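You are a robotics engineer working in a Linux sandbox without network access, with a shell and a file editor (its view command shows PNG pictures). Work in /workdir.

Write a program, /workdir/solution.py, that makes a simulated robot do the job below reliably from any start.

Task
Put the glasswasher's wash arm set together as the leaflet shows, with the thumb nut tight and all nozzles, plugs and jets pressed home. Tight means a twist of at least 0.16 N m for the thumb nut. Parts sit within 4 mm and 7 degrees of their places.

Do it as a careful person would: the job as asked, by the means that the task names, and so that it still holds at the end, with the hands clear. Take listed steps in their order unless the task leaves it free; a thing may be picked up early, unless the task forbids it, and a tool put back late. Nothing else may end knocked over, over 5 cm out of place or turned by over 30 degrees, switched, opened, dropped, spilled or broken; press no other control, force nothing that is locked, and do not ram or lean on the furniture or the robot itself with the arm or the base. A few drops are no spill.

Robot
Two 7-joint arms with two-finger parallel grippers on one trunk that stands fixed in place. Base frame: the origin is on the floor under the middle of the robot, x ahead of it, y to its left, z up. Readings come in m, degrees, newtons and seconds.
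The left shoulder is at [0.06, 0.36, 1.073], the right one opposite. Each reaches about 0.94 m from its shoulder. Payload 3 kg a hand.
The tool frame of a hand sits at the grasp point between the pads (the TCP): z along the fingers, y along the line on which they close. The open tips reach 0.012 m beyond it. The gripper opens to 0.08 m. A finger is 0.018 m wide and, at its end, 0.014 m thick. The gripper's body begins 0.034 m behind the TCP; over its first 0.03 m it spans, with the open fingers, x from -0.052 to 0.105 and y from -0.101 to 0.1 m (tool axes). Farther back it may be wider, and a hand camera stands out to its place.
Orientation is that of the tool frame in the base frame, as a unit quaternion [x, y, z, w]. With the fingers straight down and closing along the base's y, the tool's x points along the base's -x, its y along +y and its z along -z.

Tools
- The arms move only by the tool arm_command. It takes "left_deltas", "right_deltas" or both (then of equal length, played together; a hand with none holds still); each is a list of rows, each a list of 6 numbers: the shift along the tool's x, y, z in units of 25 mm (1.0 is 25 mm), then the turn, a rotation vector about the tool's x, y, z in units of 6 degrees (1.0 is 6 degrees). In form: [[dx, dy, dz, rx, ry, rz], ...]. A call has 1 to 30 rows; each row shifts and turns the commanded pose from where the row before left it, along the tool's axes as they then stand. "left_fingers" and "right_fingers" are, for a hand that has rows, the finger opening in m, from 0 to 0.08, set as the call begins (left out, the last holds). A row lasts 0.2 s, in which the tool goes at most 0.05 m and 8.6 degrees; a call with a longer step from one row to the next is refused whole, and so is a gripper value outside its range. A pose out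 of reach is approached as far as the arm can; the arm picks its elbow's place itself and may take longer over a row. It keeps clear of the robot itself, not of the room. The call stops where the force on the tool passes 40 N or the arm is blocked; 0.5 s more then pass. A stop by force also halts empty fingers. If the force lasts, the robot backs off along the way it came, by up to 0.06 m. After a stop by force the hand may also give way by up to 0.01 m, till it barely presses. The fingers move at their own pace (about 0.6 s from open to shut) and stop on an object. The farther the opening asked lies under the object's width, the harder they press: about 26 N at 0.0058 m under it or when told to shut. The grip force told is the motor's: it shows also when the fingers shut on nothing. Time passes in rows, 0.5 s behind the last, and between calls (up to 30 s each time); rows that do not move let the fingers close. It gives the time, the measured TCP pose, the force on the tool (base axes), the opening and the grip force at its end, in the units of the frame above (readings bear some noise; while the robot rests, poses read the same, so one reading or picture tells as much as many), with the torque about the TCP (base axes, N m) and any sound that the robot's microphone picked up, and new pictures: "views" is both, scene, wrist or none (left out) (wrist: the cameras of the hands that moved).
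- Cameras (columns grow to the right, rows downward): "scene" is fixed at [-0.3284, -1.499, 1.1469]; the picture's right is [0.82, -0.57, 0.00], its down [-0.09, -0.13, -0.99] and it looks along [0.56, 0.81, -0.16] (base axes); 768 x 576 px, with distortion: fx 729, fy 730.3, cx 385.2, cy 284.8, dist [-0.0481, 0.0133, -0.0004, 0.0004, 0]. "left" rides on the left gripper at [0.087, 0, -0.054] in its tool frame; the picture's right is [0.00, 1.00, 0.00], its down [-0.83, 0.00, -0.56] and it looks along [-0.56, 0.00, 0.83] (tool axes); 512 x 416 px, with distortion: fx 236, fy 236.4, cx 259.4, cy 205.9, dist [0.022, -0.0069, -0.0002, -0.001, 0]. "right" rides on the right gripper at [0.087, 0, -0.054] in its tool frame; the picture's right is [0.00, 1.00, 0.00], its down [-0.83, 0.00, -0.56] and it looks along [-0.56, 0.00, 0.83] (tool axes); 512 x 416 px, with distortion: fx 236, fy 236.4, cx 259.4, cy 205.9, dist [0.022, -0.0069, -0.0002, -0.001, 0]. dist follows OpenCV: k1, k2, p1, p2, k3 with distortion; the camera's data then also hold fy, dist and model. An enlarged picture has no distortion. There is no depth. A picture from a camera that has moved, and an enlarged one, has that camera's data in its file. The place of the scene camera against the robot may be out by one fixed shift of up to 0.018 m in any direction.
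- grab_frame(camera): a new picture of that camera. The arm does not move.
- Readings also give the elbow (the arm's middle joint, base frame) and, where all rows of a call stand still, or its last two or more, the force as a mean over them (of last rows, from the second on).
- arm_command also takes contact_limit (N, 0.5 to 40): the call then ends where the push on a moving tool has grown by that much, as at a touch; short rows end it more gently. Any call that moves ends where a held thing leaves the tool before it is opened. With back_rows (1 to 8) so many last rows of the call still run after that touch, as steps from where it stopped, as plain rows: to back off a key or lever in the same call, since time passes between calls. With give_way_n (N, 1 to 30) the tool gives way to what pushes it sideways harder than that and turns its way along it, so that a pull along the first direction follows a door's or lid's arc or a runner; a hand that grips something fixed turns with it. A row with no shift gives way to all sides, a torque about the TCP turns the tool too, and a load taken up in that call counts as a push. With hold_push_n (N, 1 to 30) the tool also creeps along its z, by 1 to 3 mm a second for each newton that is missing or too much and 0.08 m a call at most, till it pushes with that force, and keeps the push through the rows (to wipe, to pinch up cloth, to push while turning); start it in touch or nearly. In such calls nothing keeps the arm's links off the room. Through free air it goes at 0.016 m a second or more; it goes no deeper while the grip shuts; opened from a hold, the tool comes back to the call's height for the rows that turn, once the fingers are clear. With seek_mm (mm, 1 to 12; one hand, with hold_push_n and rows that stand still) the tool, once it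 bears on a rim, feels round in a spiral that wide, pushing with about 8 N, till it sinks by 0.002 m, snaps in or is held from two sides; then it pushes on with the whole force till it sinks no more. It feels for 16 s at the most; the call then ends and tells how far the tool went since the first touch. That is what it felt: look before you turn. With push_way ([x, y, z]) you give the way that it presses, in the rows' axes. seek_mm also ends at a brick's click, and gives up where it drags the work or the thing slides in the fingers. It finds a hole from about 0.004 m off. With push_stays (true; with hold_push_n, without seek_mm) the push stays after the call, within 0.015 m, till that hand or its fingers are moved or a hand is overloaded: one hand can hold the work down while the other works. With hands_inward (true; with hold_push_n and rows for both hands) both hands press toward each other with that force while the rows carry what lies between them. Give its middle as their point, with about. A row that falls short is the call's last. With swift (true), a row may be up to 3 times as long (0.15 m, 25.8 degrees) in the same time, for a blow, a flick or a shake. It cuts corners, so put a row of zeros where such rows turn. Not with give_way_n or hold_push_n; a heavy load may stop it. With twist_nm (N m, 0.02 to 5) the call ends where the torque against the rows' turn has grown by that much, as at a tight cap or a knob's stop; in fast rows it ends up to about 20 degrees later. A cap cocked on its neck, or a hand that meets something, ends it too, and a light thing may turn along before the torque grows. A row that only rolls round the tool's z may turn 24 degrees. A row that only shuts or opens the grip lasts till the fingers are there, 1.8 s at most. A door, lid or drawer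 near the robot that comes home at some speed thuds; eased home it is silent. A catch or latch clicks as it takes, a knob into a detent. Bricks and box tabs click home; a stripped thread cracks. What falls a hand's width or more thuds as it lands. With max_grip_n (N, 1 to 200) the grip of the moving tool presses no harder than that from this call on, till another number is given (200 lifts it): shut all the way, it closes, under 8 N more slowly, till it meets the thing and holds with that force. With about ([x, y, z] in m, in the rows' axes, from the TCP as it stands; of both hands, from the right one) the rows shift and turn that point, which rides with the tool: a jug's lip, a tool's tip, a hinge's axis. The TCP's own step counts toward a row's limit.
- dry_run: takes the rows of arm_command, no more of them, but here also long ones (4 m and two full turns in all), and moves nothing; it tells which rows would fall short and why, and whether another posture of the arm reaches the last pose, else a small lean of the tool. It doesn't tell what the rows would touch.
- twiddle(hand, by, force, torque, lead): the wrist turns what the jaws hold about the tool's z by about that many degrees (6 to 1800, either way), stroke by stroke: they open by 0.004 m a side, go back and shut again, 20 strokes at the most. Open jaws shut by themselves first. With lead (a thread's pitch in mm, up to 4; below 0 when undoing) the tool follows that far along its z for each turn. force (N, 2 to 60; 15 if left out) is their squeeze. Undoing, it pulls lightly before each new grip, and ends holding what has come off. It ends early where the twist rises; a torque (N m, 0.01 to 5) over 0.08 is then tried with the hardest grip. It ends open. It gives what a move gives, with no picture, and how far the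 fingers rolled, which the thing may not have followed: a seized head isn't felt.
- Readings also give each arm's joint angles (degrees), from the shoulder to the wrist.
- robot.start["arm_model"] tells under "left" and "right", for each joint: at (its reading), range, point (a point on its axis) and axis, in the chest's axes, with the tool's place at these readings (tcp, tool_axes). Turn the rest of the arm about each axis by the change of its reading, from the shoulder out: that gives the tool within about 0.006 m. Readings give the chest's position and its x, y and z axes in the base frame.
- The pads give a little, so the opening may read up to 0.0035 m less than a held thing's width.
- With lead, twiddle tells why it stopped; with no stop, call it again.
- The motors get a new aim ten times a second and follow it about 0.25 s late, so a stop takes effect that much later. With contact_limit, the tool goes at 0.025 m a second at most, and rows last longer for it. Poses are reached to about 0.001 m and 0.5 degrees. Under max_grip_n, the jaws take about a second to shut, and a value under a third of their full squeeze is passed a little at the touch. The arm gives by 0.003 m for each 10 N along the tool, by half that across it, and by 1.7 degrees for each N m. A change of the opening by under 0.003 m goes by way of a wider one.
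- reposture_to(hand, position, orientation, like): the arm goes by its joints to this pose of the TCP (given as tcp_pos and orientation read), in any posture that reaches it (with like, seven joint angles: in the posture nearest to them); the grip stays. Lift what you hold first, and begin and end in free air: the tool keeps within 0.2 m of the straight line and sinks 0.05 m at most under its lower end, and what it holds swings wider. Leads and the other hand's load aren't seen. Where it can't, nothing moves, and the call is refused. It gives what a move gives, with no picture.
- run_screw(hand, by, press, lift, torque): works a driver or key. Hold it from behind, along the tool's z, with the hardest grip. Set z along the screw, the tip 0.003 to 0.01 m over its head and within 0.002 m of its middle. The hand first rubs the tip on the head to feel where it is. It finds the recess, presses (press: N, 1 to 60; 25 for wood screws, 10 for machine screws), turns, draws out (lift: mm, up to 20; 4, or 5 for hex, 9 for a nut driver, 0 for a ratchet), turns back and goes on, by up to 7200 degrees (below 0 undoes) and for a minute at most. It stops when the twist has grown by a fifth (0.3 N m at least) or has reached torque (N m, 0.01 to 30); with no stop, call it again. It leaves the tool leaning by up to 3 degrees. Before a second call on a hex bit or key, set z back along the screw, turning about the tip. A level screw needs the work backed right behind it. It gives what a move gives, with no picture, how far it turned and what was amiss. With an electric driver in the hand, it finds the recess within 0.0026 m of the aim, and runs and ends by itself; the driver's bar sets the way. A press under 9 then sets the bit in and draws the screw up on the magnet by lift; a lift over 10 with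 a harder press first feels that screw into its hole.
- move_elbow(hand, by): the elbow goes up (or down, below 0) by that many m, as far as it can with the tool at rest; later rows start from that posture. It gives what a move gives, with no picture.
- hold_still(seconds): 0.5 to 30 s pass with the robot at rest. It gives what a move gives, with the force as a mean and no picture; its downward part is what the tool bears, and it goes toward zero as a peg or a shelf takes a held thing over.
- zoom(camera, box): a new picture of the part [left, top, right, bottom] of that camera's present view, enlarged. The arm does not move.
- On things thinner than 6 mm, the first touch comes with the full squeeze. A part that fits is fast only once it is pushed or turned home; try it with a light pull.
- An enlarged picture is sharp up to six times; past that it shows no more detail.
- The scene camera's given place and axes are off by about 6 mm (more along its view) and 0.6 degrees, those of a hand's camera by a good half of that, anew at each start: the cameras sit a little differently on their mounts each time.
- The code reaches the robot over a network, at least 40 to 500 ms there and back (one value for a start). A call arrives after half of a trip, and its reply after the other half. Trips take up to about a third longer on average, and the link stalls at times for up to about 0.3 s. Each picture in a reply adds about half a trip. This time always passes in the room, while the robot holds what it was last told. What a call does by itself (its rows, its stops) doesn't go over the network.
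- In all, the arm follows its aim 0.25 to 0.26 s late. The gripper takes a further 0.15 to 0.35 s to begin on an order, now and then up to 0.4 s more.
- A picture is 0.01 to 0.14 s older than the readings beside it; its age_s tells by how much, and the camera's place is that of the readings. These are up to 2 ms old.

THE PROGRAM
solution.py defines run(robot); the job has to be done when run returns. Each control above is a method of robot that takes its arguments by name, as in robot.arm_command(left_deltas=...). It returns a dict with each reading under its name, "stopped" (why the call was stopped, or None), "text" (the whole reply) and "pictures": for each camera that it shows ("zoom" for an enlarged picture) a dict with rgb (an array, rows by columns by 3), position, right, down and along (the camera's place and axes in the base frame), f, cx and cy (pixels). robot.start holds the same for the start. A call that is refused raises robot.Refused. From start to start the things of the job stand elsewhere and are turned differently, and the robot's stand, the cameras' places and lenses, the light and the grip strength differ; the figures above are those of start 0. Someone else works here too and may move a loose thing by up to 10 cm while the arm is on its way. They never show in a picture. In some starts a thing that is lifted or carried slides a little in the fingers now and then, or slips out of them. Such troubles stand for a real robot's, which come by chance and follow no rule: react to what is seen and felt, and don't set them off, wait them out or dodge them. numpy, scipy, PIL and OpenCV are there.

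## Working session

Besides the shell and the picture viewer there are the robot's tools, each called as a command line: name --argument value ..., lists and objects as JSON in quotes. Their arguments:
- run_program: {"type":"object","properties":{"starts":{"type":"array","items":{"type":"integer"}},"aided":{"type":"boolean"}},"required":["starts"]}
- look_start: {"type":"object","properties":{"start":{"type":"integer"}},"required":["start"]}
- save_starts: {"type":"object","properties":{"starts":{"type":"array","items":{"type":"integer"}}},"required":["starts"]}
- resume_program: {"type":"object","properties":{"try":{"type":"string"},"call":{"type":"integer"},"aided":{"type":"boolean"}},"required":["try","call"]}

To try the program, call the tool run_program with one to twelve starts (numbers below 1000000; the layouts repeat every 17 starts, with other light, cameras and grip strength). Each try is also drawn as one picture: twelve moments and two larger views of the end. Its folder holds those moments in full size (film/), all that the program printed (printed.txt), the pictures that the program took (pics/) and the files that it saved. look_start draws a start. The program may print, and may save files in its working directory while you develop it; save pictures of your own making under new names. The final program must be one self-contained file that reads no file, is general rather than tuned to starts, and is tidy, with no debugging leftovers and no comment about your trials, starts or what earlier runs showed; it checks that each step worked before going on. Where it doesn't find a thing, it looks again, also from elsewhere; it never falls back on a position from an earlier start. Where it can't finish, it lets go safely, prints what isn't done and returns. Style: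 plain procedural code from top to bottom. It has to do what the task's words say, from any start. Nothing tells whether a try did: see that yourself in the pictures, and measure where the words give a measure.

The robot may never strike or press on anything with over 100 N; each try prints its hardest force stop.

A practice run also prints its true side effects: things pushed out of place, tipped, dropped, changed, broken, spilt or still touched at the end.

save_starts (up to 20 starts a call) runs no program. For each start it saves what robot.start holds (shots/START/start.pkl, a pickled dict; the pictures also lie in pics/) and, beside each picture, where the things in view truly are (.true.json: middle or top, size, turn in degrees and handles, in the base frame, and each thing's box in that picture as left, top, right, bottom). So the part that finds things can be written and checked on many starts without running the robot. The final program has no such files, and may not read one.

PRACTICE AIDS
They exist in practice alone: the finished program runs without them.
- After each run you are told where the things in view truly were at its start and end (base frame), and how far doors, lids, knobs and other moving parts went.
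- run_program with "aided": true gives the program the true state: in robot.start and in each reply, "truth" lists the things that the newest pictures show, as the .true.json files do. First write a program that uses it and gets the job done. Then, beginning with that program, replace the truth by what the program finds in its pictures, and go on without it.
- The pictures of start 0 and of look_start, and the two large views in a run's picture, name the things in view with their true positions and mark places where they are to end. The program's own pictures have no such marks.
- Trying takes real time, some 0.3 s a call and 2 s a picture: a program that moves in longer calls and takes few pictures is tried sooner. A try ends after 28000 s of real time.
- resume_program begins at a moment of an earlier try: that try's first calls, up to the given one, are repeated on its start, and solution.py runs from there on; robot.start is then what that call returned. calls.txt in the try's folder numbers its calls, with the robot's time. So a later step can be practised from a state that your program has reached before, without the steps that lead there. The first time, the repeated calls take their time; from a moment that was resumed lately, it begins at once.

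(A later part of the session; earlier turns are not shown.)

run_program --starts '[0,6]' --aided true

```text
start 0: the program ran to its end; ended at 2536 s after 1442 calls; force stops 0; side effects: none; picture: runs/010_start0/film.png
truly, at the start (base frame, m): spindle hub middle [0.661, -0.055, 0.787], turned 34.0 degrees; intake strainer middle [0.855, 0.247, 0.75], turned 2.0 degrees; bearing ring middle [0.626, 0.432, 0.744], turned -178.0 degrees; bearing ring middle [0.474, 0.189, 0.744], turned 14.0 degrees; wash arm middle [0.571, 0.384, 0.767], turned -100.0 degrees; rinse arm middle [0.522, -0.036, 0.747], turned -89.0 degrees; thumb nut middle [0.754, 0.288, 0.758], turned 165.0 degrees; wash nozzle middle [0.6, -0.196, 0.752], turned -45.0 degrees; wash nozzle middle [0.548, -0.371, 0.756], turned 87.0 degrees; wash nozzle middle [0.565, -0.405, 0.756], turned -89.0 degrees; wash nozzle middle [0.875, -0.356, 0.752], turned 99.0 degrees; wash nozzle middle [0.511, -0.428, 0.756], turned -43.0 degrees; wash nozzle middle [0.718, -0.371, 0.756], turned -43.0 degrees; flushing plug middle [0.693, -0.206, 0.751], turned -31.0 degrees; flushing plug middle [0.499, -0.188, 0.751], turned -36.0 degrees; rinse jet middle [0.727, -0.435, 0.755], turned 135.0 degrees
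truly, at the end (base frame, m): spindle hub middle [0.661, -0.054, 0.787], turned 33.0 degrees; intake strainer middle [0.661, -0.054, 0.762], turned -43.0 degrees; bearing ring middle [0.661, -0.054, 0.816], turned 62.0 degrees; bearing ring middle [0.661, -0.054, 0.778], turned -70.0 degrees; wash arm middle [0.661, -0.054, 0.795], turned -68.0 degrees; rinse arm middle [0.661, -0.054, 0.805], turned -160.0 degrees; thumb nut middle [0.661, -0.054, 0.835], turned -155.0 degrees; wash nozzle middle [0.676, -0.091, 0.8], turned -11.0 degrees; wash nozzle middle [0.687, -0.117, 0.801], turned 124.0 degrees; wash nozzle middle [0.635, 0.01, 0.8], turned -35.0 degrees; wash nozzle middle [0.698, -0.144, 0.801], turned 166.0 degrees; wash nozzle middle [0.624, 0.037, 0.8], turned 37.0 degrees; wash nozzle middle [0.646, -0.017, 0.8], turned -124.0 degrees; flushing plug middle [0.71, -0.174, 0.8], turned -9.0 degrees; flushing plug middle [0.612, 0.067, 0.799], turned -12.0 degrees; rinse jet middle [0.715, -0.034, 0.814], turned 111.0 degrees
Trouble: the ring caught on the spindle.
Trouble: the wash arm caught on the spindle.
solution.py:828: RuntimeWarning: Mean of empty slice.
  return np.argwhere(mask).mean(axis=0)[::-1]
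  ret = um.true_divide(
solution.py:812: RuntimeWarning: invalid value encountered in cast
  corners = cv2.convexHull(np.round(project(view, body) * 16).astype(np.int32))
Trouble: the hub is not where it was.
Trouble: the rinse arm has slipped out of the fingers.
The ring may not be seated.
Trouble: the jet did not go into its hole.
Trouble: the jet did not go into its hole.
Trouble: the jet did not go into its hole.
Trouble: the jet did not go into its hole.
Trouble: the jet did not go into its hole.
Trouble: the jet did not go into its hole.
Trouble: the jet did not go into its hole.
The wash arm set is together.

start 6: the program ran to its end; ended at 1122 s after 603 calls; force stops 0; side effects: arms wash is still touched; picture: runs/010_start6/film.png
truly, at the start (base frame, m): spindle hub middle [0.564, 0.064, 0.787], turned -67.0 degrees; intake strainer middle [0.603, 0.543, 0.75], turned -40.0 degrees; bearing ring middle [0.41, 0.137, 0.744], turned 9.0 degrees; bearing ring middle [0.671, 0.315, 0.748], turned 83.0 degrees; wash arm middle [0.474, 0.33, 0.765], turned 73.0 degrees; rinse arm middle [0.69, 0.358, 0.76], turned 15.0 degrees; thumb nut middle [0.597, 0.235, 0.758], turned 161.0 degrees; wash nozzle middle [0.652, -0.222, 0.756], turned 107.0 degrees; wash nozzle middle [0.393, 0.054, 0.752], turned 53.0 degrees; wash nozzle middle [0.659, -0.156, 0.756], turned 102.0 degrees; wash nozzle middle [0.494, -0.151, 0.756], turned -164.0 degrees; wash nozzle middle [0.569, -0.344, 0.756], turned 81.0 degrees; wash nozzle middle [0.357, -0.244, 0.752], turned -68.0 degrees; flushing plug middle [0.424, -0.294, 0.755], turned -54.0 degrees; flushing plug middle [0.375, -0.15, 0.751], turned 72.0 degrees; rinse jet middle [0.517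, -0.083, 0.751], turned -124.0 degrees
truly, at the end (base frame, m): spindle hub middle [0.563, 0.064, 0.787], turned -66.0 degrees; intake strainer middle [0.563, 0.063, 0.762], turned -88.0 degrees; bearing ring middle [0.563, 0.064, 0.778], turned -34.0 degrees; bearing ring middle [0.563, 0.064, 0.786], turned 68.0 degrees; wash arm middle [0.291, 0.469, 1.055], turned -180.0 degrees; rinse arm middle [0.69, 0.358, 0.76], turned 15.0 degrees; thumb nut middle [0.597, 0.235, 0.758], turned 161.0 degrees; wash nozzle middle [0.652, -0.222, 0.756], turned 107.0 degrees; wash nozzle middle [0.393, 0.054, 0.752], turned 53.0 degrees; wash nozzle middle [0.659, -0.156, 0.756], turned 102.0 degrees; wash nozzle middle [0.494, -0.151, 0.756], turned -164.0 degrees; wash nozzle middle [0.569, -0.344, 0.756], turned 81.0 degrees; wash nozzle middle [0.357, -0.244, 0.752], turned -68.0 degrees; flushing plug middle [0.424, -0.294, 0.755], turned -54.0 degrees; flushing plug middle [0.375, -0.15, 0.751], turned 72.0 degrees; rinse jet middle [0.517, -0.083, 0.751], turned -124.0 degrees
Trouble: the ring caught on the spindle.
Trouble: the ring caught on the spindle.
Trouble: the wash arm caught on the spindle.
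Trouble: the hub is not where it was.
solution.py:828: RuntimeWarning: Mean of empty slice.
  return np.argwhere(mask).mean(axis=0)[::-1]
  ret = um.true_divide(
solution.py:812: RuntimeWarning: invalid value encountered in cast
  corners = cv2.convexHull(np.round(project(view, body) * 16).astype(np.int32))
Trouble: the wash arm caught on the spindle.
Trouble: the wash arm caught on the spindle.
Trouble: the wash arm caught on the spindle.
Trouble: the wash arm caught on the spindle.
Not done: too many attempts have failed.
```

```bash
cd /workdir; cat > dev/lg.sh <<'EOF'
#!/bin/bash
# lg.sh RUN START [from-call to-call] -> compact log
f=/workdir/runs/$1_start$2/log.txt
awk -v a=${3:-0} -v b=${4:-99999} '{ if (match($0,/#[0-9]+ t=/)) n=substr($0,RSTART+1,RLENGTH-4)+0; if (n>=a && n<=b) print }' $f | sed -E "s/ q\[[^]]*\]//g; s/ T\[[^]]*\]//g; s/, /,/g; s/ t=[0-9.]+//; s/contact_limit/cl/" | cut -c1-${W:-190}
EOF
grep -nE "TROUBLE|add_part|calls " runs/010_start0/log.txt | cut -c1-150; dev/lg.sh 010 0 0 135
```

```text
45:> add_part strainer
85:> add_part ring
117:  !! TROUBLE slide_on the ring caught on the spindle
145:> add_part ring
167:> add_part wash arm
201:  !! TROUBLE slide_on the wash arm caught on the spindle
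254:> add_part wash arm
262:  !! TROUBLE slide_on the hub is not where it was
315:> add_part wash arm
341:> add_part rinse arm
366:  !! TROUBLE take the rinse arm has slipped out of the fingers
394:> add_part rinse arm
432:> add_part ring
466:> add_part nut
513:> add_part nozzle
577:> add_part nozzle
637:> add_part nozzle
682:> add_part nozzle
744:> add_part nozzle
789:> add_part nozzle
896:> add_part plug
986:> add_part plug
1035:> add_part jet
1153:  !! TROUBLE insert the jet did not go into its hole
1181:> add_part jet
1280:  !! TROUBLE insert the jet did not go into its hole
1308:> add_part jet
1412:  !! TROUBLE insert the jet did not go into its hole
1440:> add_part jet
1498:> add_part jet
1619:> add_part jet
1761:  !! TROUBLE insert the jet did not go into its hole
1789:> add_part jet
1886:  !! TROUBLE insert the jet did not go into its hole
1914:> add_part jet
2016:> add_part jet
2131:  !! TROUBLE insert the jet did not go into its hole
2159:> add_part jet
2256:  !! TROUBLE insert the jet did not go into its hole
2284:> add_part jet
2312:calls 1442 views 308 cpu 362.3884
#1 hold_still seconds=0.5 | l p[406.0,61.3,1109.4] F[0.6,0.1,0.4] w80.0 g0.0| r p[412.4,-360.8,1081.2] F[0.8,0.3,-1.4] w80.1 g0.0 
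#2  n=10 fingers=0.08 | l p[359.5,271.7,1162.5] F[-0.5,0.4,-0.4] w80.0 g0.0 
> calibrate left
 fit calibrate other v[None,None] s=0.97 d[4.9,-1.3,-2.7] r[-0.0,-0.1,0.1] 
< calibrate True 0.5s
#7  n=8 fingers=0.08 | r p[360.6,-271.0,1163.0] F[-0.6,0.6,0.6] w80.1 g0.0 
> calibrate right
 fit calibrate other v[None,None] s=0.96 d[2.9,4.6,0.9] r[0.0,0.0,-0.0] 
< calibrate True 0.4s
> survey
 #12  n=9 | l p[639.7,256.4,1160.8] F[0.2,0.3,-0.6] w80.0 g0.1 
 #13  n=9 | r p[639.7,-356.7,1162.5] F[0.6,-0.3,-0.4] w80.1 g0.0 
 #18  n=8 | l p[619.3,2.5,1161.4] F[0.5,-0.7,1.1] w80.0 g0.1 
 #23  n=8 | l p[638.8,256.0,1163.6] F[-0.5,0.0,0.4] w80.0 g0.1 
 #28  n=8 | r p[620.6,-100.0,1161.9] F[-0.3,-0.8,0.2] w80.1 g0.1 
 #33  n=8 | r p[639.5,-357.1,1163.9] F[-0.4,0.0,0.8] w80.1 g0.0 
 fit survey other v[7] s=0.96 d[-1.1,-0.4,-3.4] r[-0.0,0.0,0.2] 
 fit survey other v[9] s=0.99 d[-0.1,-0.1,-0.5] r[-0.0,0.0,0.1] 
 < recognise None 29.4s
    <hub [661.6,-55.6,741.8]> [-0.0,-0.0,1.0] 
    <wash arm [571.4,383.9,753.6]> [0.0271,-0.0197,0.9994] 
    <rinse arm [521.5,-36.3,739.3]> [0.0555,0.0022,0.9985] 
    <strainer [855.8,244.7,741.8]> [0.0,0.0,1.0] 
    <nozzle [874.8,-358.1,741.8]> [0.0,0.0,1.0] 
    <nozzle [599.6,-196.8,741.8]> [0.0,0.0,1.0] 
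    <nozzle [548.0,-371.4,745.8]> [0.0,0.0,1.0] 
    <nozzle [510.6,-428.5,745.8]> [0.0,0.0,1.0] 
    <nozzle [564.8,-405.6,745.8]> [0.0,0.0,1.0] 
    <nozzle [717.8,-372.0,745.8]> [0.0,0.0,1.0] 
    <plug [692.3,-207.2,741.8]> [0.0,0.0,1.0] 
    <plug [498.7,-189.1,741.8]> [0.0,0.0,1.0] 
    <jet [631.9,-398.8,745.8]> [0.0,0.0,1.0] 
    <jet [727.0,-436.4,745.8]> [0.0,0.0,1.0] 
    <jet [512.5,-511.1,741.8]> [0.0,0.0,1.0] 
    <jet [674.3,-498.4,741.8]> [0.0,0.0,1.0] 
    <nut [755.2,287.2,745.8]> [0.0,-0.0,1.0] 
    <ring [474.4,189.3,741.8]> [0.0,-0.0,1.0] 
    <ring [626.7,430.8,741.8]> [0.0,0.0,1.0] 
> feel_table
 #34  n=1 fingers=0.01 | l p[638.8,256.1,1163.5] F[-0.1,0.6,0.3] w10.3 g0.0 
 #35  n=10 | r p[328.3,-469.3,1071.8] F[0.3,-0.2,-0.1] w80.1 g0.1 
 #36  n=11 | l p[655.0,323.9,768.2] F[0.2,0.6,0.1] w10.3 g0.1 
 #37  n=21 cl=3 | l p[655.2,323.3,756.4] F[-0.4,0.0,0.9] w10.5 g0.0 stopped in row 14 (left hand): the force on the tool changed by as much as was asked; the commanded pose now lies on the r
 #38  n=2 | l p[656.3,323.1,808.2] F[0.0,-0.3,0.2] w10.2 g0.1 
> add_part strainer
 > measure_hub
  #39  n=13 | l p[329.1,472.6,1068.6] F[-0.1,0.1,0.2] w10.2 g0.1 
  #40  n=15 | r p[660.4,-56.3,909.8] F[0.7,0.6,0.7] w80.1 g0.1 
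  #42  n=23 | r p[660.1,-55.6,910.0] F[-0.2,0.6,0.2] w80.1 g0.1 
  fit measure_hub hub v[11,12] s=0.60 d[0.6,1.9,0.0] r[0.0,0.0,0.0] err[1.2,1.3,0.4]
 < best_spin ((3.0067,left,P[855.2,245.0,766.0]z[0.18,-0.104,-0.978]y150.0),0) 0.5s
 > take left <strainer [855.8,244.7,740.4]> P[855.2,245.0,766.0]z[0.18,-0.104,-0.978]y150.0
  #44  n=1 fingers=0.0696 | l p[329.3,472.5,1068.7] F[0.6,-0.1,0.0] w69.5 g0.0 
  #45  n=18 | r p[330.0,-469.7,1069.7] F[-0.7,0.1,0.1] w80.1 g0.1 
  #46  n=17 | l p[855.4,247.2,821.8] F[-0.1,0.1,0.5] w69.5 g0.0 
  > examine <strainer [855.8,244.7,740.4]> (v13)
   fit examine strainer v[13] s=0.86 d[0.0,1.5,0.0] r[0.0,-0.0,-0.0] err[0.8,-0.8,0.4]
   fit examine strainer v[13] s=0.89 d[-0.4,0.3,0.6] r[0.2,0.1,-0.0] err[0.4,-0.6,1.0]
  < examine True 0.3s
  #48  n=2 | l p[856.2,248.1,797.6] F[0.6,0.2,-0.3] w69.5 g0.1 
  #49  n=2 | l p[855.9,246.7,791.9] F[0.7,0.1,0.7] w69.5 g0.0 
  #50  n=6 cl=5 | l p[854.3,244.7,766.4] F[0.4,0.2,0.0] w69.5 g0.1 
  #51  n=1 fingers=0.0 | l p[854.2,244.6,766.4] F[0.7,-0.7,0.0] w56.4 g26.0 
  #52  n=2 | l p[854.2,244.6,766.4] F[-0.1,0.7,0.2] w56.4 g26.4 
  fit see_in_hand strainer v[14] s=0.79 d[0.2,-0.1,0.6] r[-0.3,-0.3,0.0] err[1.2,-0.3,1.0]
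  #54  n=3 | l p[854.0,244.8,801.9] F[0.5,0.0,-0.6] w56.4 g25.9 
 < best_spin ((2.2855,<hub [662.2,-53.7,740.4]>,P[662.2,-53.7,752.4]z[0.0,-0.0,1.0]y-45.0),0) 0.1s
 > slide_on left <hub [662.2,-53.7,740.4]> P[662.2,-53.7,752.4]z[0.0,-0.0,1.0]y-45.0
  #55  n=12 | l p[661.2,-53.6,890.6] F[0.0,-0.3,0.4] w56.4 g25.7 
  fit see_in_hand strainer v[15] s=0.90 d[-0.1,0.1,-0.0] r[-0.1,-0.0,-0.0] err[0.9,-0.5,1.3]
  fit over_spindle hub v[15] s=0.81 d[-0.5,-1.5,0.0] r[0.0,0.0,-0.0] err[0.7,-0.2,0.4]
  #57  n=2 | l p[661.1,-53.7,876.7] F[0.7,-0.2,-0.1] w56.4 g26.0 
  #58  n=2 | l p[661.4,-54.5,872.3] F[0.6,-0.1,0.0] w56.4 g26.1 
  #59  n=2 | l p[662.0,-53.9,868.3] F[-0.4,-0.6,0.7] w56.4 g26.5 
  #60  n=2 | l p[662.0,-53.7,864.1] F[0.1,0.1,0.3] w56.4 g25.4 
  fit see_in_hand strainer v[16] s=0.87 d[-0.0,0.1,0.0] r[0.1,0.0,0.0] err[0.3,-0.7,0.9]
  fit over_spindle hub v[16] s=0.72 d[-0.7,-1.3,0.0] r[-0.0,0.0,0.0] err[0.5,-0.0,0.4]
  #62  n=2 | l p[662.0,-53.7,864.1] F[-0.7,1.0,-0.5] w56.4 g25.7 
  #63  n=16 cl=5 | l p[661.6,-55.1,804.8] F[0.4,-0.8,-1.2] w56.4 g26.2 
  #64  n=2 fingers=0.0674 | l p[661.6,-55.0,804.7] F[-0.4,-0.4,0.0] w67.4 g0.1 
  #65  n=8 | l p[661.9,-53.7,875.0] F[0.0,-0.2,-0.6] w67.4 g0.1 
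  > seat_error <strainer [662.2,-53.7,752.4]> v17
   fit seat_error strainer v[17] s=0.91 d[-0.6,-1.0,-0.5] r[0.9,-0.3,-0.0] err[0.6,0.1,1.9]
  < seat_error 0.0015 0.2s
> add_part ring
 < best_spin ((2.3901,left,P[473.1,189.3,756.8]z[0.407,0.0,-0.914]y180.0),0) 1.2s
 > take left <ring [474.4,189.3,740.4]> P[473.1,189.3,756.8]z[0.407,0.0,-0.914]y180.0
  #67  n=1 fingers=0.0417 | l p[661.9,-53.7,874.8] F[0.2,0.3,-0.5] w41.8 g0.0 
  #68  n=11 | l p[474.3,190.8,812.6] F[0.3,-0.5,0.6] w41.8 g0.1 
  > examine <ring [474.4,189.3,740.4]> (v18)
   fit examine ring v[18] s=0.79 d[0.2,0.4,0.0] r[-0.0,-0.0,0.0] err[0.6,0.7,0.4]
   fit examine ring v[18] s=0.90 d[-0.4,0.0,0.3] r[-0.0,-0.9,-0.0] err[0.2,0.7,0.7]
  < examine True 0.3s
  #70  n=2 | l p[474.1,190.9,787.3] F[-1.1,0.3,-0.3] w41.8 g0.0 
  #71  n=2 | l p[472.8,189.3,780.6] F[-0.1,0.3,-0.3] w41.8 g0.1 
  #72  n=6 cl=5 | l p[473.4,189.3,756.2] F[0.0,0.7,-0.8] w41.8 g0.1 
  #73  n=1 fingers=0.0 | l p[473.4,189.1,756.3] F[0.3,0.0,-0.2] w28.7 g26.1 
  #74  n=2 | l p[473.4,189.1,756.3] F[0.1,0.4,0.3] w28.7 g25.9 
  fit see_in_hand ring v[19] s=0.83 d[1.1,-0.0,0.7] r[-0.0,-0.3,0.0] err[1.7,0.6,1.1]
  #76  n=3 | l p[474.3,188.9,791.8] F[0.1,0.6,-1.1] w28.7 g26.2 
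 < best_spin ((0.9383,<hub [662.2,-53.7,740.4]>,P[662.2,-53.7,774.4]z[0.0,-0.0,1.0]y-75.0),0) 0.1s
 > slide_on left <hub [662.2,-53.7,740.4]> P[662.2,-53.7,774.4]z[0.0,-0.0,1.0]y-75.0
  #77  n=11 | l p[663.1,-52.4,882.1] F[0.2,0.0,0.7] w28.7 g26.2 
  fit see_in_hand ring v[20] s=0.87 d[-0.0,0.1,-0.1] r[-0.3,-0.1,-0.0] err[1.1,-2.1,0.4]
  fit over_spindle hub v[20] s=0.89 d[-0.0,-2.3,0.0] r[0.0,0.0,0.0] err[1.2,-1.0,0.4]
  #79  n=2 | l p[662.8,-55.3,867.5] F[-0.2,0.3,0.5] w28.7 g26.6 
  #80  n=2 | l p[661.8,-55.1,862.7] F[0.4,0.4,-0.1] w28.7 g26.4 
  #81  n=2 | l p[661.5,-53.3,859.0] F[0.0,0.5,-0.3] w28.7 g25.6 
  #82  n=2 | l p[660.9,-54.3,855.4] F[0.0,0.1,-0.1] w28.7 g26.5 
  fit see_in_hand ring v[21] s=0.90 d[-0.0,0.2,0.1] r[0.1,0.0,0.0] err[0.8,-1.8,0.7]
  fit over_spindle hub v[21] s=0.61 d[-0.4,-0.8,0.0] r[0.0,-0.0,-0.0] err[0.8,0.5,0.4]
  #84  n=2 | l p[661.7,-53.2,855.3] F[-0.3,0.0,0.9] w28.7 g26.1 
  #85  n=14 cl=5 | l p[661.2,-53.9,816.9] F[0.0,-4.2,-3.6] w28.7 g26.3 stopped in row 11 (left hand): the force on the tool changed by as much as was asked; the commanded pose now lies on th
  #86  n=5 cl=8 | l p[661.2,-54.1,813.3] F[1.9,-5.7,-2.0] w28.7 g25.9 stopped in row 4 (left hand): the force on the tool changed by as much as was asked; the commanded pose now lies on the 
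  #87  n=4 cl=8 | l p[661.5,-53.9,809.4] F[1.8,-5.5,-3.5] w28.7 g25.4 stopped in row 3 (left hand): the force on the tool changed by as much as was asked; the commanded pose now lies on the 
  #88  n=6 | l p[661.0,-51.6,862.1] F[-0.5,-0.4,-1.0] w28.4 g26.1 
  !! TROUBLE slide_on the ring caught on the spindle
> survey
 #89  n=12 | l p[645.3,205.5,1154.5] F[0.2,-1.0,-0.4] w28.4 g25.7 
 #90  n=10 | r p[644.4,-406.3,1152.2] F[-1.1,0.1,-0.3] w80.1 g0.0 
 #95  n=8 | l p[623.3,-50.3,1153.5] F[-0.4,-0.7,-0.4] w28.4 g25.8 
 #100  n=8 | l p[645.2,205.2,1154.6] F[0.5,-0.1,-0.1] w28.4 g25.7 
 #105  n=8 | r p[622.6,-148.8,1149.5] F[-0.4,-0.2,0.4] w80.1 g0.0 
 #110  n=8 | r p[644.8,-405.6,1150.0] F[-0.1,-0.6,0.1] w80.1 g0.1 
 < recognise None 26.8s
    <hub [662.2,-53.7,740.4]> [0.0,-0.0,1.0] 
    <strainer [662.2,-53.7,752.4]> [0.0,-0.0,1.0] on
    <ring [474.6,189.7,740.4]> [-0.0,0.0,1.0] 
    <wash arm [571.6,384.6,753.1]> [0.0399,-0.025,0.9989] 
    <rinse arm [521.8,-36.0,738.3]> [0.0548,-0.002,0.9985] 
    <nozzle [876.1,-358.1,740.4]> [0.0,0.0,1.0] 
    <nozzle [600.3,-197.0,740.4]> [0.0,0.0,1.0] 
    <nozzle [510.7,-428.6,744.4]> [0.0,0.0,1.0] 
    <nozzle [548.2,-371.4,744.4]> [0.0,0.0,1.0] 
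    <nozzle [565.0,-405.8,744.4]> [0.0,0.0,1.0] 
    <nozzle [718.7,-372.0,744.4]> [0.0,0.0,1.0] 
    <plug [693.2,-207.6,740.4]> [0.0,0.0,1.0] 
    <plug [499.1,-189.2,740.4]> [0.0,0.0,1.0] 
    <jet [632.4,-399.1,744.4]> [0.0,0.0,1.0] 
    <jet [727.7,-436.4,744.4]> [0.0,0.0,1.0] 
    <jet [512.5,-511.4,740.4]> [0.0,0.0,1.0] 
    <jet [675.0,-498.6,740.4]> [0.0,0.0,1.0] 
    <nut [756.1,287.7,744.4]> [0.0,0.0,1.0] 
    <ring [627.4,431.6,740.4]> [0.0,0.0,1.0] 
> add_part ring
 < best_spin ((1.0075,<hub [662.2,-53.7,740.4]>,P[662.2,-53.7,774.4]z[0.0,-0.0,1.0]y-75.0),0) 0.1s
 > slide_on left <hub [662.2,-53.7,740.4]> P[662.2,-53.7,774.4]z[0.0,-0.0,1.0]y-75.0
  #111  n=10 | r p[328.7,-467.9,1069.9] F[0.0,-0.4,-0.1] w80.1 g0.1 
  #112  n=12 | l p[662.5,-50.5,879.6] F[0.6,-0.4,0.0] w28.4 g25.4 
  fit see_in_hand ring v[26] s=0.89 d[0.1,-0.0,-0.1] r[0.3,0.1,0.0] err[0.7,-0.8,1.2]
  fit over_spindle hub v[26] s=0.90 d[-0.3,-1.0,0.0] r[0.0,0.0,0.0] err[0.9,-0.7,0.4]
  #114  n=2 | l p[661.6,-51.4,866.4] F[0.3,-0.7,0.1] w28.4 g25.5 
  #115  n=2 | l p[661.5,-52.2,863.2] F[0.3,0.1,0.2] w28.4 g25.9 
  #116  n=2 | l p[660.9,-53.0,859.6] F[-0.4,0.5,1.2] w28.4 g25.5 
  #117  n=2 | l p[660.8,-53.0,855.4] F[0.6,-0.1,-0.6] w28.4 g25.9 
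  fit see_in_hand ring v[27] s=0.80 d[0.0,-0.0,0.0] r[0.2,0.2,0.0] err[1.3,-1.8,1.0]
  fit over_spindle hub v[27] s=0.69 d[-0.1,-0.7,0.0] r[0.0,-0.0,0.0] err[1.1,-0.4,0.4]
  #119  n=2 | l p[661.3,-52.5,855.0] F[-0.5,0.1,-0.2] w28.4 g26.2 
  #120  n=14 cl=5 | l p[661.2,-52.5,834.2] F[-1.3,-0.3,0.0] w28.4 g25.6 stopped in row 7 (left hand): the force on the tool changed by as much as was asked; the commanded pose now lies on th
  #121  n=9 cl=8 | l p[661.1,-52.8,808.4] F[0.0,0.4,0.3] w28.4 g26.1 stopped in row 9 (left hand): the force on the tool changed by as much as was asked; the commanded pose now lies on the r
  #122  n=3 cl=8 | l p[661.4,-52.6,805.3] F[-3.3,1.5,0.1] w28.4 g26.1 
  #123  n=2 fingers=0.0394 | l p[661.9,-52.1,804.2] F[0.0,0.5,0.2] w39.4 g0.0 
  #124  n=8 | l p[661.3,-51.8,872.9] F[0.4,-0.4,0.1] w39.4 g0.1 
  > seat_error <ring [662.2,-53.7,774.4]> v28
   fit seat_error ring v[28] s=0.79 d[-0.5,-0.1,-1.0] r[-0.2,-0.2,0.0] err[0.7,0.1,1.4]
  < seat_error 0.001 0.2s
> add_part wash arm
 < best_spin ((1.2105,left,P[564.6,342.9,768.4]z[-0.04,0.025,-0.999]y79.4),0) 0.7s
 > take left <wash arm [571.6,384.6,753.1]> P[564.6,342.9,768.4]z[-0.04,0.025,-0.999]y79.4
  #126  n=1 fingers=0.044 | l p[661.3,-51.7,873.8] F[-0.7,0.3,0.4] w43.9 g0.0 
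  #127  n=12 | l p[565.4,341.4,824.3] F[-0.2,0.2,-1.1] w43.9 g0.1 
  > examine <wash arm [571.6,384.6,753.1]> (v29)
   fit examine wash arm v[29] s=0.96 d[-0.7,-1.5,1.5] r[-0.8,-2.0,-0.1] err[-0.0,-1.0,0.5]
  < examine True 0.2s
  #129  n=2 | l p[563.0,340.2,799.5] F[-0.4,-0.5,-0.5] w43.9 g0.0 
  #130  n=2 | l p[563.0,341.7,793.2] F[-1.2,-0.1,0.0] w43.9 g0.1 
  #131  n=6 cl=5 | l p[564.2,341.5,768.6] F[0.1,0.1,-0.5] w43.9 g0.0 
  > examine <wash arm [570.9,383.1,754.6]> (v29,v30)
   fit examine wash arm v[29,30] s=0.91 d[0.0,0.1,-0.3] r[-0.1,0.2,-0.0] err[0.0,-1.0,0.2]
  < examine True 0.4s
  #133  n=1 fingers=0.0 | l p[564.2,341.5,768.7] F[-0.7,-0.3,-0.3] w31.9 g25.9 
  #134  n=2 | l p[564.2,341.5,768.7] F[0.4,-0.1,-0.7] w31.9 g25.8 
  fit see_in_hand wash arm v[31] s=0.90 d[-0.2,0.3,0.1] r[-0.1,-0.5,0.3] err[0.2,-0.9,0.3]
```

View /workdir/runs/010_start0/film.png

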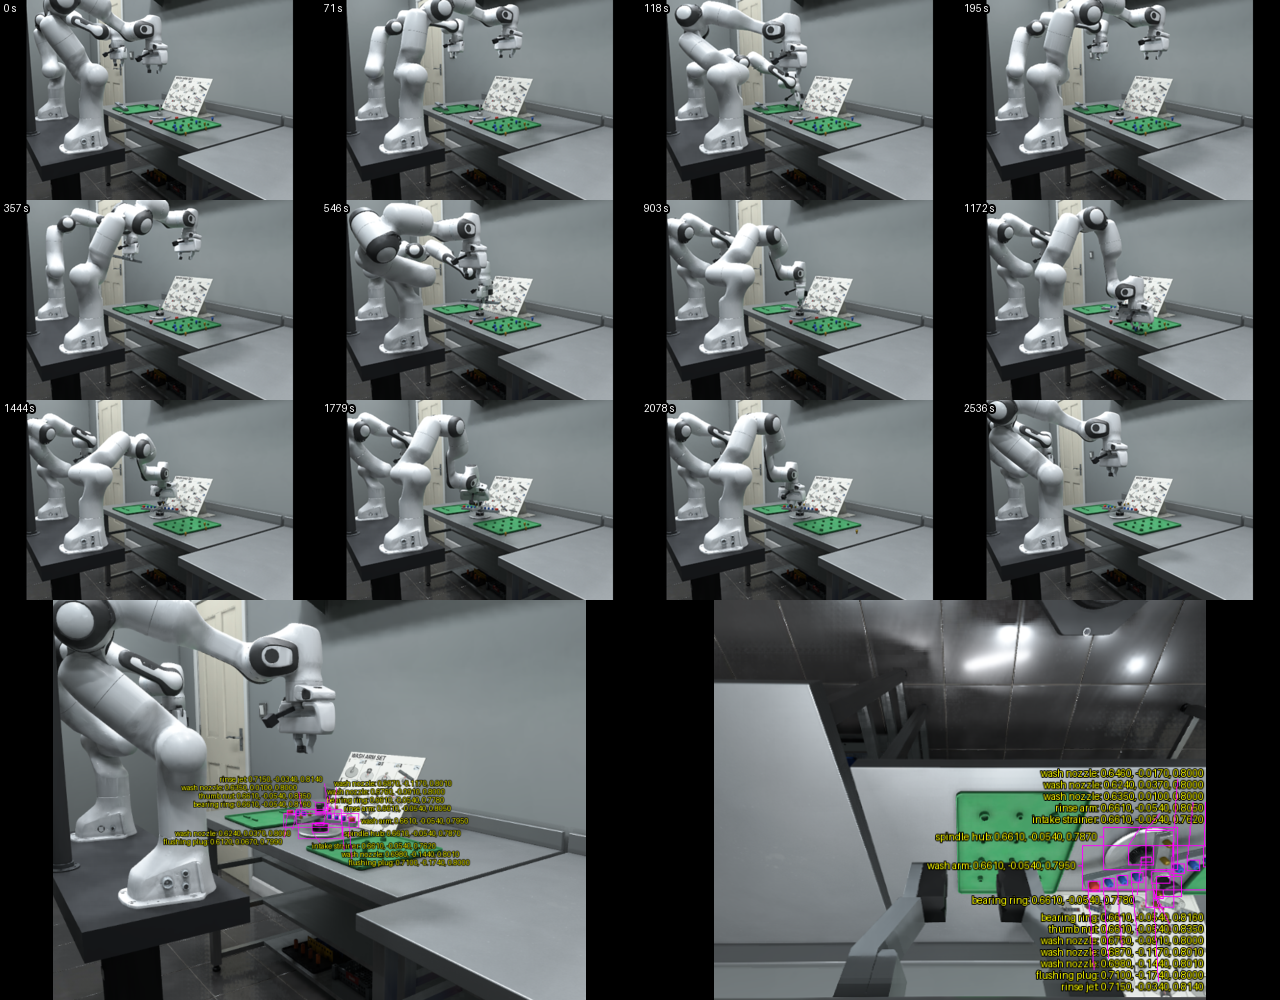

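```bash
cd /workdir && ls -l --time-style=full-iso runs/010_start0 runs/010_start6 | cut -c24-120; ls -l --time-style=full-iso runs/010_start0/pics | cut -c24-120 | sed -n '2p;3p;100p;200p;$p'; ls runs/010_start0/pics | wc -l; grep -c zoom runs/010_start0/calls.txt; head -20 runs/010_start0/calls.txt | cut -c1-150; ps aux | head -20 | cut -c1-150
```

```text
t    32570 1970-01-01 00:00:00.000000000 +0000 calls.txt
t     4096 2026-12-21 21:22:00.094006424 +0000 film
t  1311046 1970-01-01 00:00:00.000000000 +0000 film.png
t   268954 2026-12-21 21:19:36.250001466 +0000 log.txt
t    36864 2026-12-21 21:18:52.116378855 +0000 pics
t      985 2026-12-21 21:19:31.738492295 +0000 printed.txt
t 50581061 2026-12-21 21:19:36.250001466 +0000 rec.pkl
t    90736 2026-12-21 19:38:16.095574041 +0000 solution.py



t    11955 1970-01-01 00:00:00.000000000 +0000 calls.txt
t     4096 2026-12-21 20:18:36.625875340 +0000 film
t  1389362 1970-01-01 00:00:00.000000000 +0000 film.png
t    70433 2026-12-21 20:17:32.229873120 +0000 log.txt
t    24576 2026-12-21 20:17:03.739579105 +0000 pics
t      833 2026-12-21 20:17:23.849872832 +0000 printed.txt
t 25246333 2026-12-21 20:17:32.229873120 +0000 rec.pkl
t    90736 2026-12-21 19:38:15.293700223 +0000 solution.py
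t    274 1970-01-01 00:00:00.000000000 +0000 000_left.json
t 268849 1970-01-01 00:00:00.000000000 +0000 000_left.png
t    199 1970-01-01 00:00:00.000000000 +0000 1052_zoom.json
t    198 1970-01-01 00:00:00.000000000 +0000 1206_zoom.json
t 276911 1970-01-01 00:00:00.000000000 +0000 998_zoom.png
962
474
1 1.3 s hold_still
2 4.2 s arm_command
3 4.5 s grab_frame
4 5.2 s zoom
5 5.8 s zoom
6 6.8 s grab_frame
7 9.5 s arm_command
8 9.9 s grab_frame
9 10.5 s zoom
10 11.1 s zoom
11 12.0 s grab_frame
12 14.9 s arm_command
13 17.7 s arm_command
14 18.0 s zoom
15 18.6 s zoom
16 19.2 s zoom
17 19.8 s zoom
18 22.9 s arm_command
19 23.3 s zoom
20 23.9 s zoom
USER       PID %CPU %MEM    VSZ   RSS TTY      STAT START   TIME COMMAND
root         1  0.3  0.3  67488 13000 ?        S<Ll 17:36   0:50 /process_api --firecracker-init --addr 0.0.0.0:2024 --max-ws-buffer-size 32768 --bloc
root         2  0.0  0.0      0     0 ?        S    17:36   0:00 [kthreadd]
root         3  0.0  0.0      0     0 ?        S    17:36   0:00 [pool_workqueue_release]
root         4  0.0  0.0      0     0 ?        I<   17:36   0:00 [kworker/R-rcu_gp]
root         5  0.0  0.0      0     0 ?        I<   17:36   0:00 [kworker/R-sync_wq]
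root         6  0.0  0.0      0     0 ?        I<   17:36   0:00 [kworker/R-kvfree_rcu_reclaim]
root         7  0.0  0.0      0     0 ?        I<   17:36   0:00 [kworker/R-slub_flushwq]
root         8  0.0  0.0      0     0 ?        I<   17:36   0:00 [kworker/R-netns]
root        10  0.0  0.0      0     0 ?        I<   17:36   0:00 [kworker/0:0H-events_highpri]
root        11  0.0  0.0      0     0 ?        I    17:36   0:02 [kworker/0:1-events]
root        12  0.0  0.0      0     0 ?        I    17:36   0:00 [kworker/u8:0-events_unbound]
root        13  0.0  0.0      0     0 ?        I<   17:36   0:00 [kworker/R-mm_percpu_wq]
root        14  0.0  0.0      0     0 ?        S    17:36   0:00 [ksoftirqd/0]
root        15  0.0  0.0      0     0 ?        I    17:36   0:00 [rcu_preempt]
root        16  0.0  0.0      0     0 ?        S    17:36   0:00 [rcu_exp_par_gp_kthread_worker/0]
root        17  0.0  0.0      0     0 ?        S    17:36   0:00 [rcu_exp_gp_kthread_worker]
root        18  0.0  0.0      0     0 ?        S    17:36   0:00 [migration/0]
root        19  0.0  0.0      0     0 ?        I<   17:36   0:00 [kworker/R-vmap_drain]
root        20  0.0  0.0      0     0 ?        I<   17:36   0:00 [kworker/R-vmap_drain_helpers]
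```

```bash
cd /workdir && dev/lg.sh 010 0 135 270 | grep -vE "^ +<[a-z ]+ \[" | cut -c1-170
```

```text
  #136  n=3 | l p[563.7,341.7,804.4] F[0.0,0.7,-1.5] w31.9 g25.8 
 < best_spin ((0.798,<hub [662.2,-53.7,740.4]>,P[662.2,-53.7,782.4]z[0.0,0.0,1.0]y105.0),0) 0.0s
 > slide_on left <hub [662.2,-53.7,740.4]> P[662.2,-53.7,782.4]z[0.0,0.0,1.0]y105.0
  #137  n=14 | l p[674.7,-94.3,878.7] F[-1.1,-1.1,-2.0] w31.9 g26.5 
  fit see_in_hand wash arm v[32] s=0.87 d[0.1,0.2,-0.2] r[-0.3,-0.0,-0.2] err[0.2,-0.8,0.0]
  fit over_spindle hub v[32] s=0.43 d[2.0,-1.8,0.0] r[-0.0,-0.0,-0.0] err[3.2,-1.5,0.4]
  #139  n=2 | l p[674.8,-94.6,865.2] F[1.2,0.4,-1.4] w31.9 g25.9 
  #140  n=2 | l p[674.0,-95.6,861.2] F[0.6,-0.1,-1.2] w31.9 g26.2 
  #141  n=2 | l p[673.7,-96.5,858.0] F[-0.7,0.3,-1.4] w31.9 g26.2 
  #142  n=2 | l p[673.5,-95.2,854.5] F[-0.1,0.7,-1.3] w31.9 g25.9 
  fit see_in_hand wash arm v[33] s=0.89 d[0.1,-0.0,-0.1] r[-0.0,-0.0,-0.1] err[1.0,0.2,-0.3]
  fit over_spindle hub v[33] s=0.54 d[-1.0,0.3,-0.0] r[0.0,0.0,-0.0] err[0.2,0.6,0.4]
  #144  n=2 | l p[673.3,-95.5,853.6] F[-0.3,-0.9,-1.9] w31.9 g26.2 
  #145  n=16 cl=5 | l p[673.7,-95.7,834.8] F[0.2,0.4,-1.2] w32.0 g25.3 stopped in row 8 (left hand): the force on the tool changed by as much as was asked; the commanded 
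  #146  n=11 cl=8 | l p[673.1,-95.3,832.0] F[-1.8,-1.8,-1.9] w32.0 g25.7 stopped in row 4 (left hand): the force on the tool changed by as much as was asked; the commande
  #147  n=10 cl=8 | l p[672.7,-95.5,814.3] F[-1.5,-0.4,1.0] w32.0 g26.2 stopped in row 7 (left hand): the force on the tool changed by as much as was asked; the commanded
  #148  n=6 | l p[673.3,-95.1,866.4] F[0.1,-0.6,-1.2] w32.0 g26.0 
  !! TROUBLE slide_on the wash arm caught on the spindle
> survey
 #149  n=14 | l p[673.1,295.4,1148.3] F[-0.8,0.9,-2.2] w32.0 g26.4 
 #150  n=11 | r p[670.9,-314.8,1153.6] F[0.1,0.1,0.0] w80.1 g0.1 
 #155  n=8 | l p[650.8,39.8,1151.5] F[0.1,0.2,-1.1] w32.0 g26.3 
 #160  n=8 | l p[671.1,295.4,1149.1] F[-0.3,0.2,-0.2] w32.0 g26.5 
 #165  n=8 | r p[652.7,-59.7,1151.8] F[-0.5,1.4,-0.3] w80.1 g0.0 
 #170  n=8 | r p[672.1,-314.2,1152.4] F[0.4,0.3,0.0] w80.1 g0.0 
 < recognise None 29.9s
 #171  n=4 | l p[591.6,249.9,1148.5] F[0.2,-0.2,-1.9] w32.0 g26.2 
 #172  n=4 | r p[590.0,-362.3,1151.3] F[-0.4,-0.2,-0.5] w80.1 g0.1 
 #177  n=8 | l p[571.7,-3.4,1149.3] F[0.5,0.2,-2.0] w32.0 g26.1 
 #182  n=8 | l p[594.1,248.7,1148.3] F[-0.6,-0.3,-1.8] w32.0 g26.0 
 #187  n=8 | r p[568.4,-103.7,1153.3] F[-0.2,0.2,-0.2] w80.1 g0.0 
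 #192  n=8 | r p[590.9,-359.4,1150.2] F[0.0,0.6,0.1] w80.1 g0.2 
 < recognise None 23.3s
> add_part wash arm
 < best_spin ((0.8201,<hub [662.2,-53.7,740.4]>,P[662.2,-53.7,782.4]z[0.0,0.0,1.0]y105.0),0) 0.0s
 > slide_on left <hub [662.2,-53.7,740.4]> P[662.2,-53.7,782.4]z[0.0,0.0,1.0]y105.0
  #193  n=9 | r p[331.1,-467.0,1070.3] F[0.1,-0.7,1.1] w80.1 g0.1 
  #194  n=13 | l p[672.6,-96.9,878.8] F[-0.9,0.1,-0.9] w32.0 g26.2 
  fit see_in_hand wash arm v[42] s=0.42 d[-0.0,-0.1,0.1] r[0.2,0.1,0.0] err[0.0,-0.1,-1.8]
  fit see_in_hand wash arm v[42] s=0.90 d[0.0,0.3,1.6] r[2.1,0.6,-0.2] err[0.2,-0.2,-0.3]
  fit over_spindle hub v[42] s=0.31 d[-1.5,-2.2,0.0] r[-0.0,0.0,0.0] err[-0.4,-1.9,0.4]
  !! TROUBLE slide_on the hub is not where it was
> survey
 #196  n=12 | l p[682.0,229.0,1149.8] F[0.2,0.4,-2.3] w32.0 g26.4 
 #197  n=11 | r p[680.1,-381.9,1152.0] F[0.6,1.0,0.1] w80.1 g0.0 
 #202  n=8 | l p[661.2,-28.1,1150.4] F[0.5,-0.4,-1.9] w32.0 g25.2 
 #207  n=8 | l p[684.0,226.8,1148.2] F[-0.4,-0.5,-1.5] w32.0 g25.7 
 #212  n=8 | r p[660.2,-127.5,1149.9] F[-0.6,0.5,-0.4] w80.1 g0.1 
 #217  n=8 | r p[681.0,-381.7,1151.6] F[-1.0,0.1,0.6] w80.1 g0.0 
 < recognise None 21.1s
 #218  n=4 | l p[630.3,303.5,1150.5] F[0.3,-0.3,-1.3] w32.0 g26.3 
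 #219  n=4 | r p[628.6,-303.4,1152.5] F[0.2,-0.4,0.1] w80.1 g0.1 
 #224  n=8 | l p[611.6,50.5,1151.5] F[-0.3,-0.4,-2.6] w32.0 g25.7 
 #229  n=8 | l p[631.0,304.6,1151.4] F[0.2,-1.1,-1.3] w32.0 g25.6 
 #234  n=8 | r p[608.1,-50.3,1151.3] F[0.2,-0.6,-0.1] w80.1 g0.0 
 #239  n=8 | r p[630.0,-303.3,1151.4] F[-0.3,0.0,0.4] w80.1 g0.1 
 < recognise None 28.5s
> add_part wash arm
 > measure_hub
  #240  n=10 | l p[329.0,468.5,1063.4] F[0.4,0.0,-1.5] w32.0 g25.6 
  #241  n=10 | r p[658.8,-51.7,906.9] F[-0.5,0.7,-0.1] w80.1 g0.1 
  #243  n=23 | r p[659.8,-50.3,908.6] F[0.2,0.0,0.7] w80.1 g0.1 
  fit measure_hub hub v[51,52] s=0.58 d[-0.2,0.7,0.0] r[-0.0,-0.0,0.0] err[1.0,1.0,0.4]
 < best_spin ((0.6309,<hub [662.0,-53.0,740.4]>,P[662.0,-53.0,782.4]z[0.0,0.0,1.0]y120.0),0) 0.0s
 > slide_on left <hub [662.0,-53.0,740.4]> P[662.0,-53.0,782.4]z[0.0,0.0,1.0]y120.0
  #245  n=18 | r p[329.9,-467.0,1068.1] F[-0.1,-0.8,0.3] w80.1 g0.1 
  #246  n=19 | l p[682.3,-89.8,882.3] F[-0.5,0.4,-0.8] w32.0 g26.2 
  fit see_in_hand wash arm v[53] s=0.89 d[0.0,0.0,0.1] r[-0.0,-0.0,-0.1] err[0.5,0.3,-0.2]
  fit over_spindle hub v[53] s=0.39 d[-2.3,0.6,0.0] r[-0.0,-0.0,-0.0] err[-1.3,1.6,0.4]
  #248  n=2 | l p[682.8,-89.8,869.1] F[0.6,0.7,-1.8] w32.0 g26.2 
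  #249  n=2 | l p[682.7,-90.3,864.5] F[0.1,0.2,-0.7] w32.0 g26.1 
  #250  n=2 | l p[683.1,-90.5,860.5] F[0.3,-0.4,-1.2] w32.0 g25.5 
  #251  n=2 | l p[684.2,-89.7,856.3] F[0.1,0.6,-2.3] w32.0 g26.5 
  fit see_in_hand wash arm v[54] s=0.95 d[0.0,-0.0,0.0] r[0.0,0.0,-0.0] err[0.2,-0.8,-0.2]
  fit over_spindle hub v[54] s=0.52 d[-0.6,-0.4,0.0] r[0.0,0.0,0.0] err[0.3,0.6,0.4]
  #253  n=2 | l p[683.2,-89.9,855.5] F[0.7,-1.0,-1.5] w32.0 g26.2 
  #254  n=16 cl=5 | l p[683.1,-90.1,834.7] F[-0.3,-0.3,-1.1] w32.0 g26.2 stopped in row 8 (left hand): the force on the tool changed by as much as was asked; the commande
  #255  n=11 cl=8 | l p[682.9,-90.6,797.0] F[-2.0,-0.7,1.7] w32.0 g25.5 
  #256  n=2 fingers=0.043 | l p[683.5,-90.8,795.6] F[-0.2,0.1,-0.3] w42.8 g0.1 
  #257  n=8 | l p[684.1,-90.3,866.0] F[0.4,-0.1,0.3] w42.8 g0.0 
  > seat_error <wash arm [662.0,-53.0,782.4]> v55
   fit seat_error wash arm v[55] s=0.90 d[-0.1,-0.3,-1.3] r[0.5,-0.6,-0.3] err[0.7,-0.4,1.0]
  < seat_error 0.0007 0.2s
> add_part rinse arm
 > inspect_side <rinse arm [430.8,-506.0,754.9]>
  #259  n=19 | l p[330.7,472.2,1069.2] F[0.0,0.5,0.4] w42.8 g0.0 
  #260  n=8 | r p[436.0,-504.5,841.8] F[-0.2,0.0,0.5] w80.1 g0.1 
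  #262  n=19 | r p[436.8,-503.7,840.3] F[1.2,1.2,0.8] w80.1 g0.0 
  fit inspect_side rinse arm v[56,57] s=0.43 d[-1.3,0.1,-0.4] r[0.2,1.4,0.0] err?
  fit inspect_side rinse arm v[56,57] s=0.36 d[-0.2,2.4,2.1] r[0.4,-0.5,0.1] err?
  fit inspect_side rinse arm v[56,57] s=0.48 d[-6.2,2.2,-2.9] r[0.1,10.4,-0.1] err?
  fit inspect_side rinse arm v[56,57] s=0.39 d[-3.6,-5.5,-3.8] r[0.2,-0.2,-0.0] err?
 < best_spin ((inf,None,None),0) 0.0s
 < best_spin ((0.1039,right,P[432.3,-503.9,756.1]z[0.0,0.0,-1.0]y-90.2),0) 0.0s
 > take right <rinse arm [427.3,-503.9,744.2]> P[432.3,-503.9,756.1]z[0.0,0.0,-1.0]y-90.2
  #264  n=1 fingers=0.038 | r p[436.8,-503.7,840.3] F[0.2,0.1,0.3] w37.5 g0.2 
  #265  n=10 | r p[431.8,-501.1,808.9] F[-0.1,0.4,0.5] w37.5 g0.0 
  > examine <rinse arm [427.3,-503.9,744.2]> (v58)
   fit examine rinse arm v[58] s=0.51 d[-2.0,0.8,-1.2] r[-0.4,3.5,0.1] err?
  < examine True 0.1s
  #267  n=2 | r p[430.5,-500.4,781.8] F[0.4,-0.7,0.2] w37.5 g0.1 
  #268  n=2 | r p[430.2,-501.9,775.1] F[-0.5,0.2,-0.6] w37.5 g0.1 
  #269  n=6 cl=5 | r p[429.2,-501.5,752.4] F[0.9,0.6,-0.2] w37.5 g0.0 stopped in row 6 (right hand): the force on the tool changed by as much as was asked; the commanded 
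  > examine <rinse arm [425.3,-503.1,743.1]> (v58,v59)
   fit examine rinse arm v[58,59] s=0.56 d[0.4,2.8,-0.4] r[-0.1,11.2,-0.2] err?
  < examine True 0.3s
```

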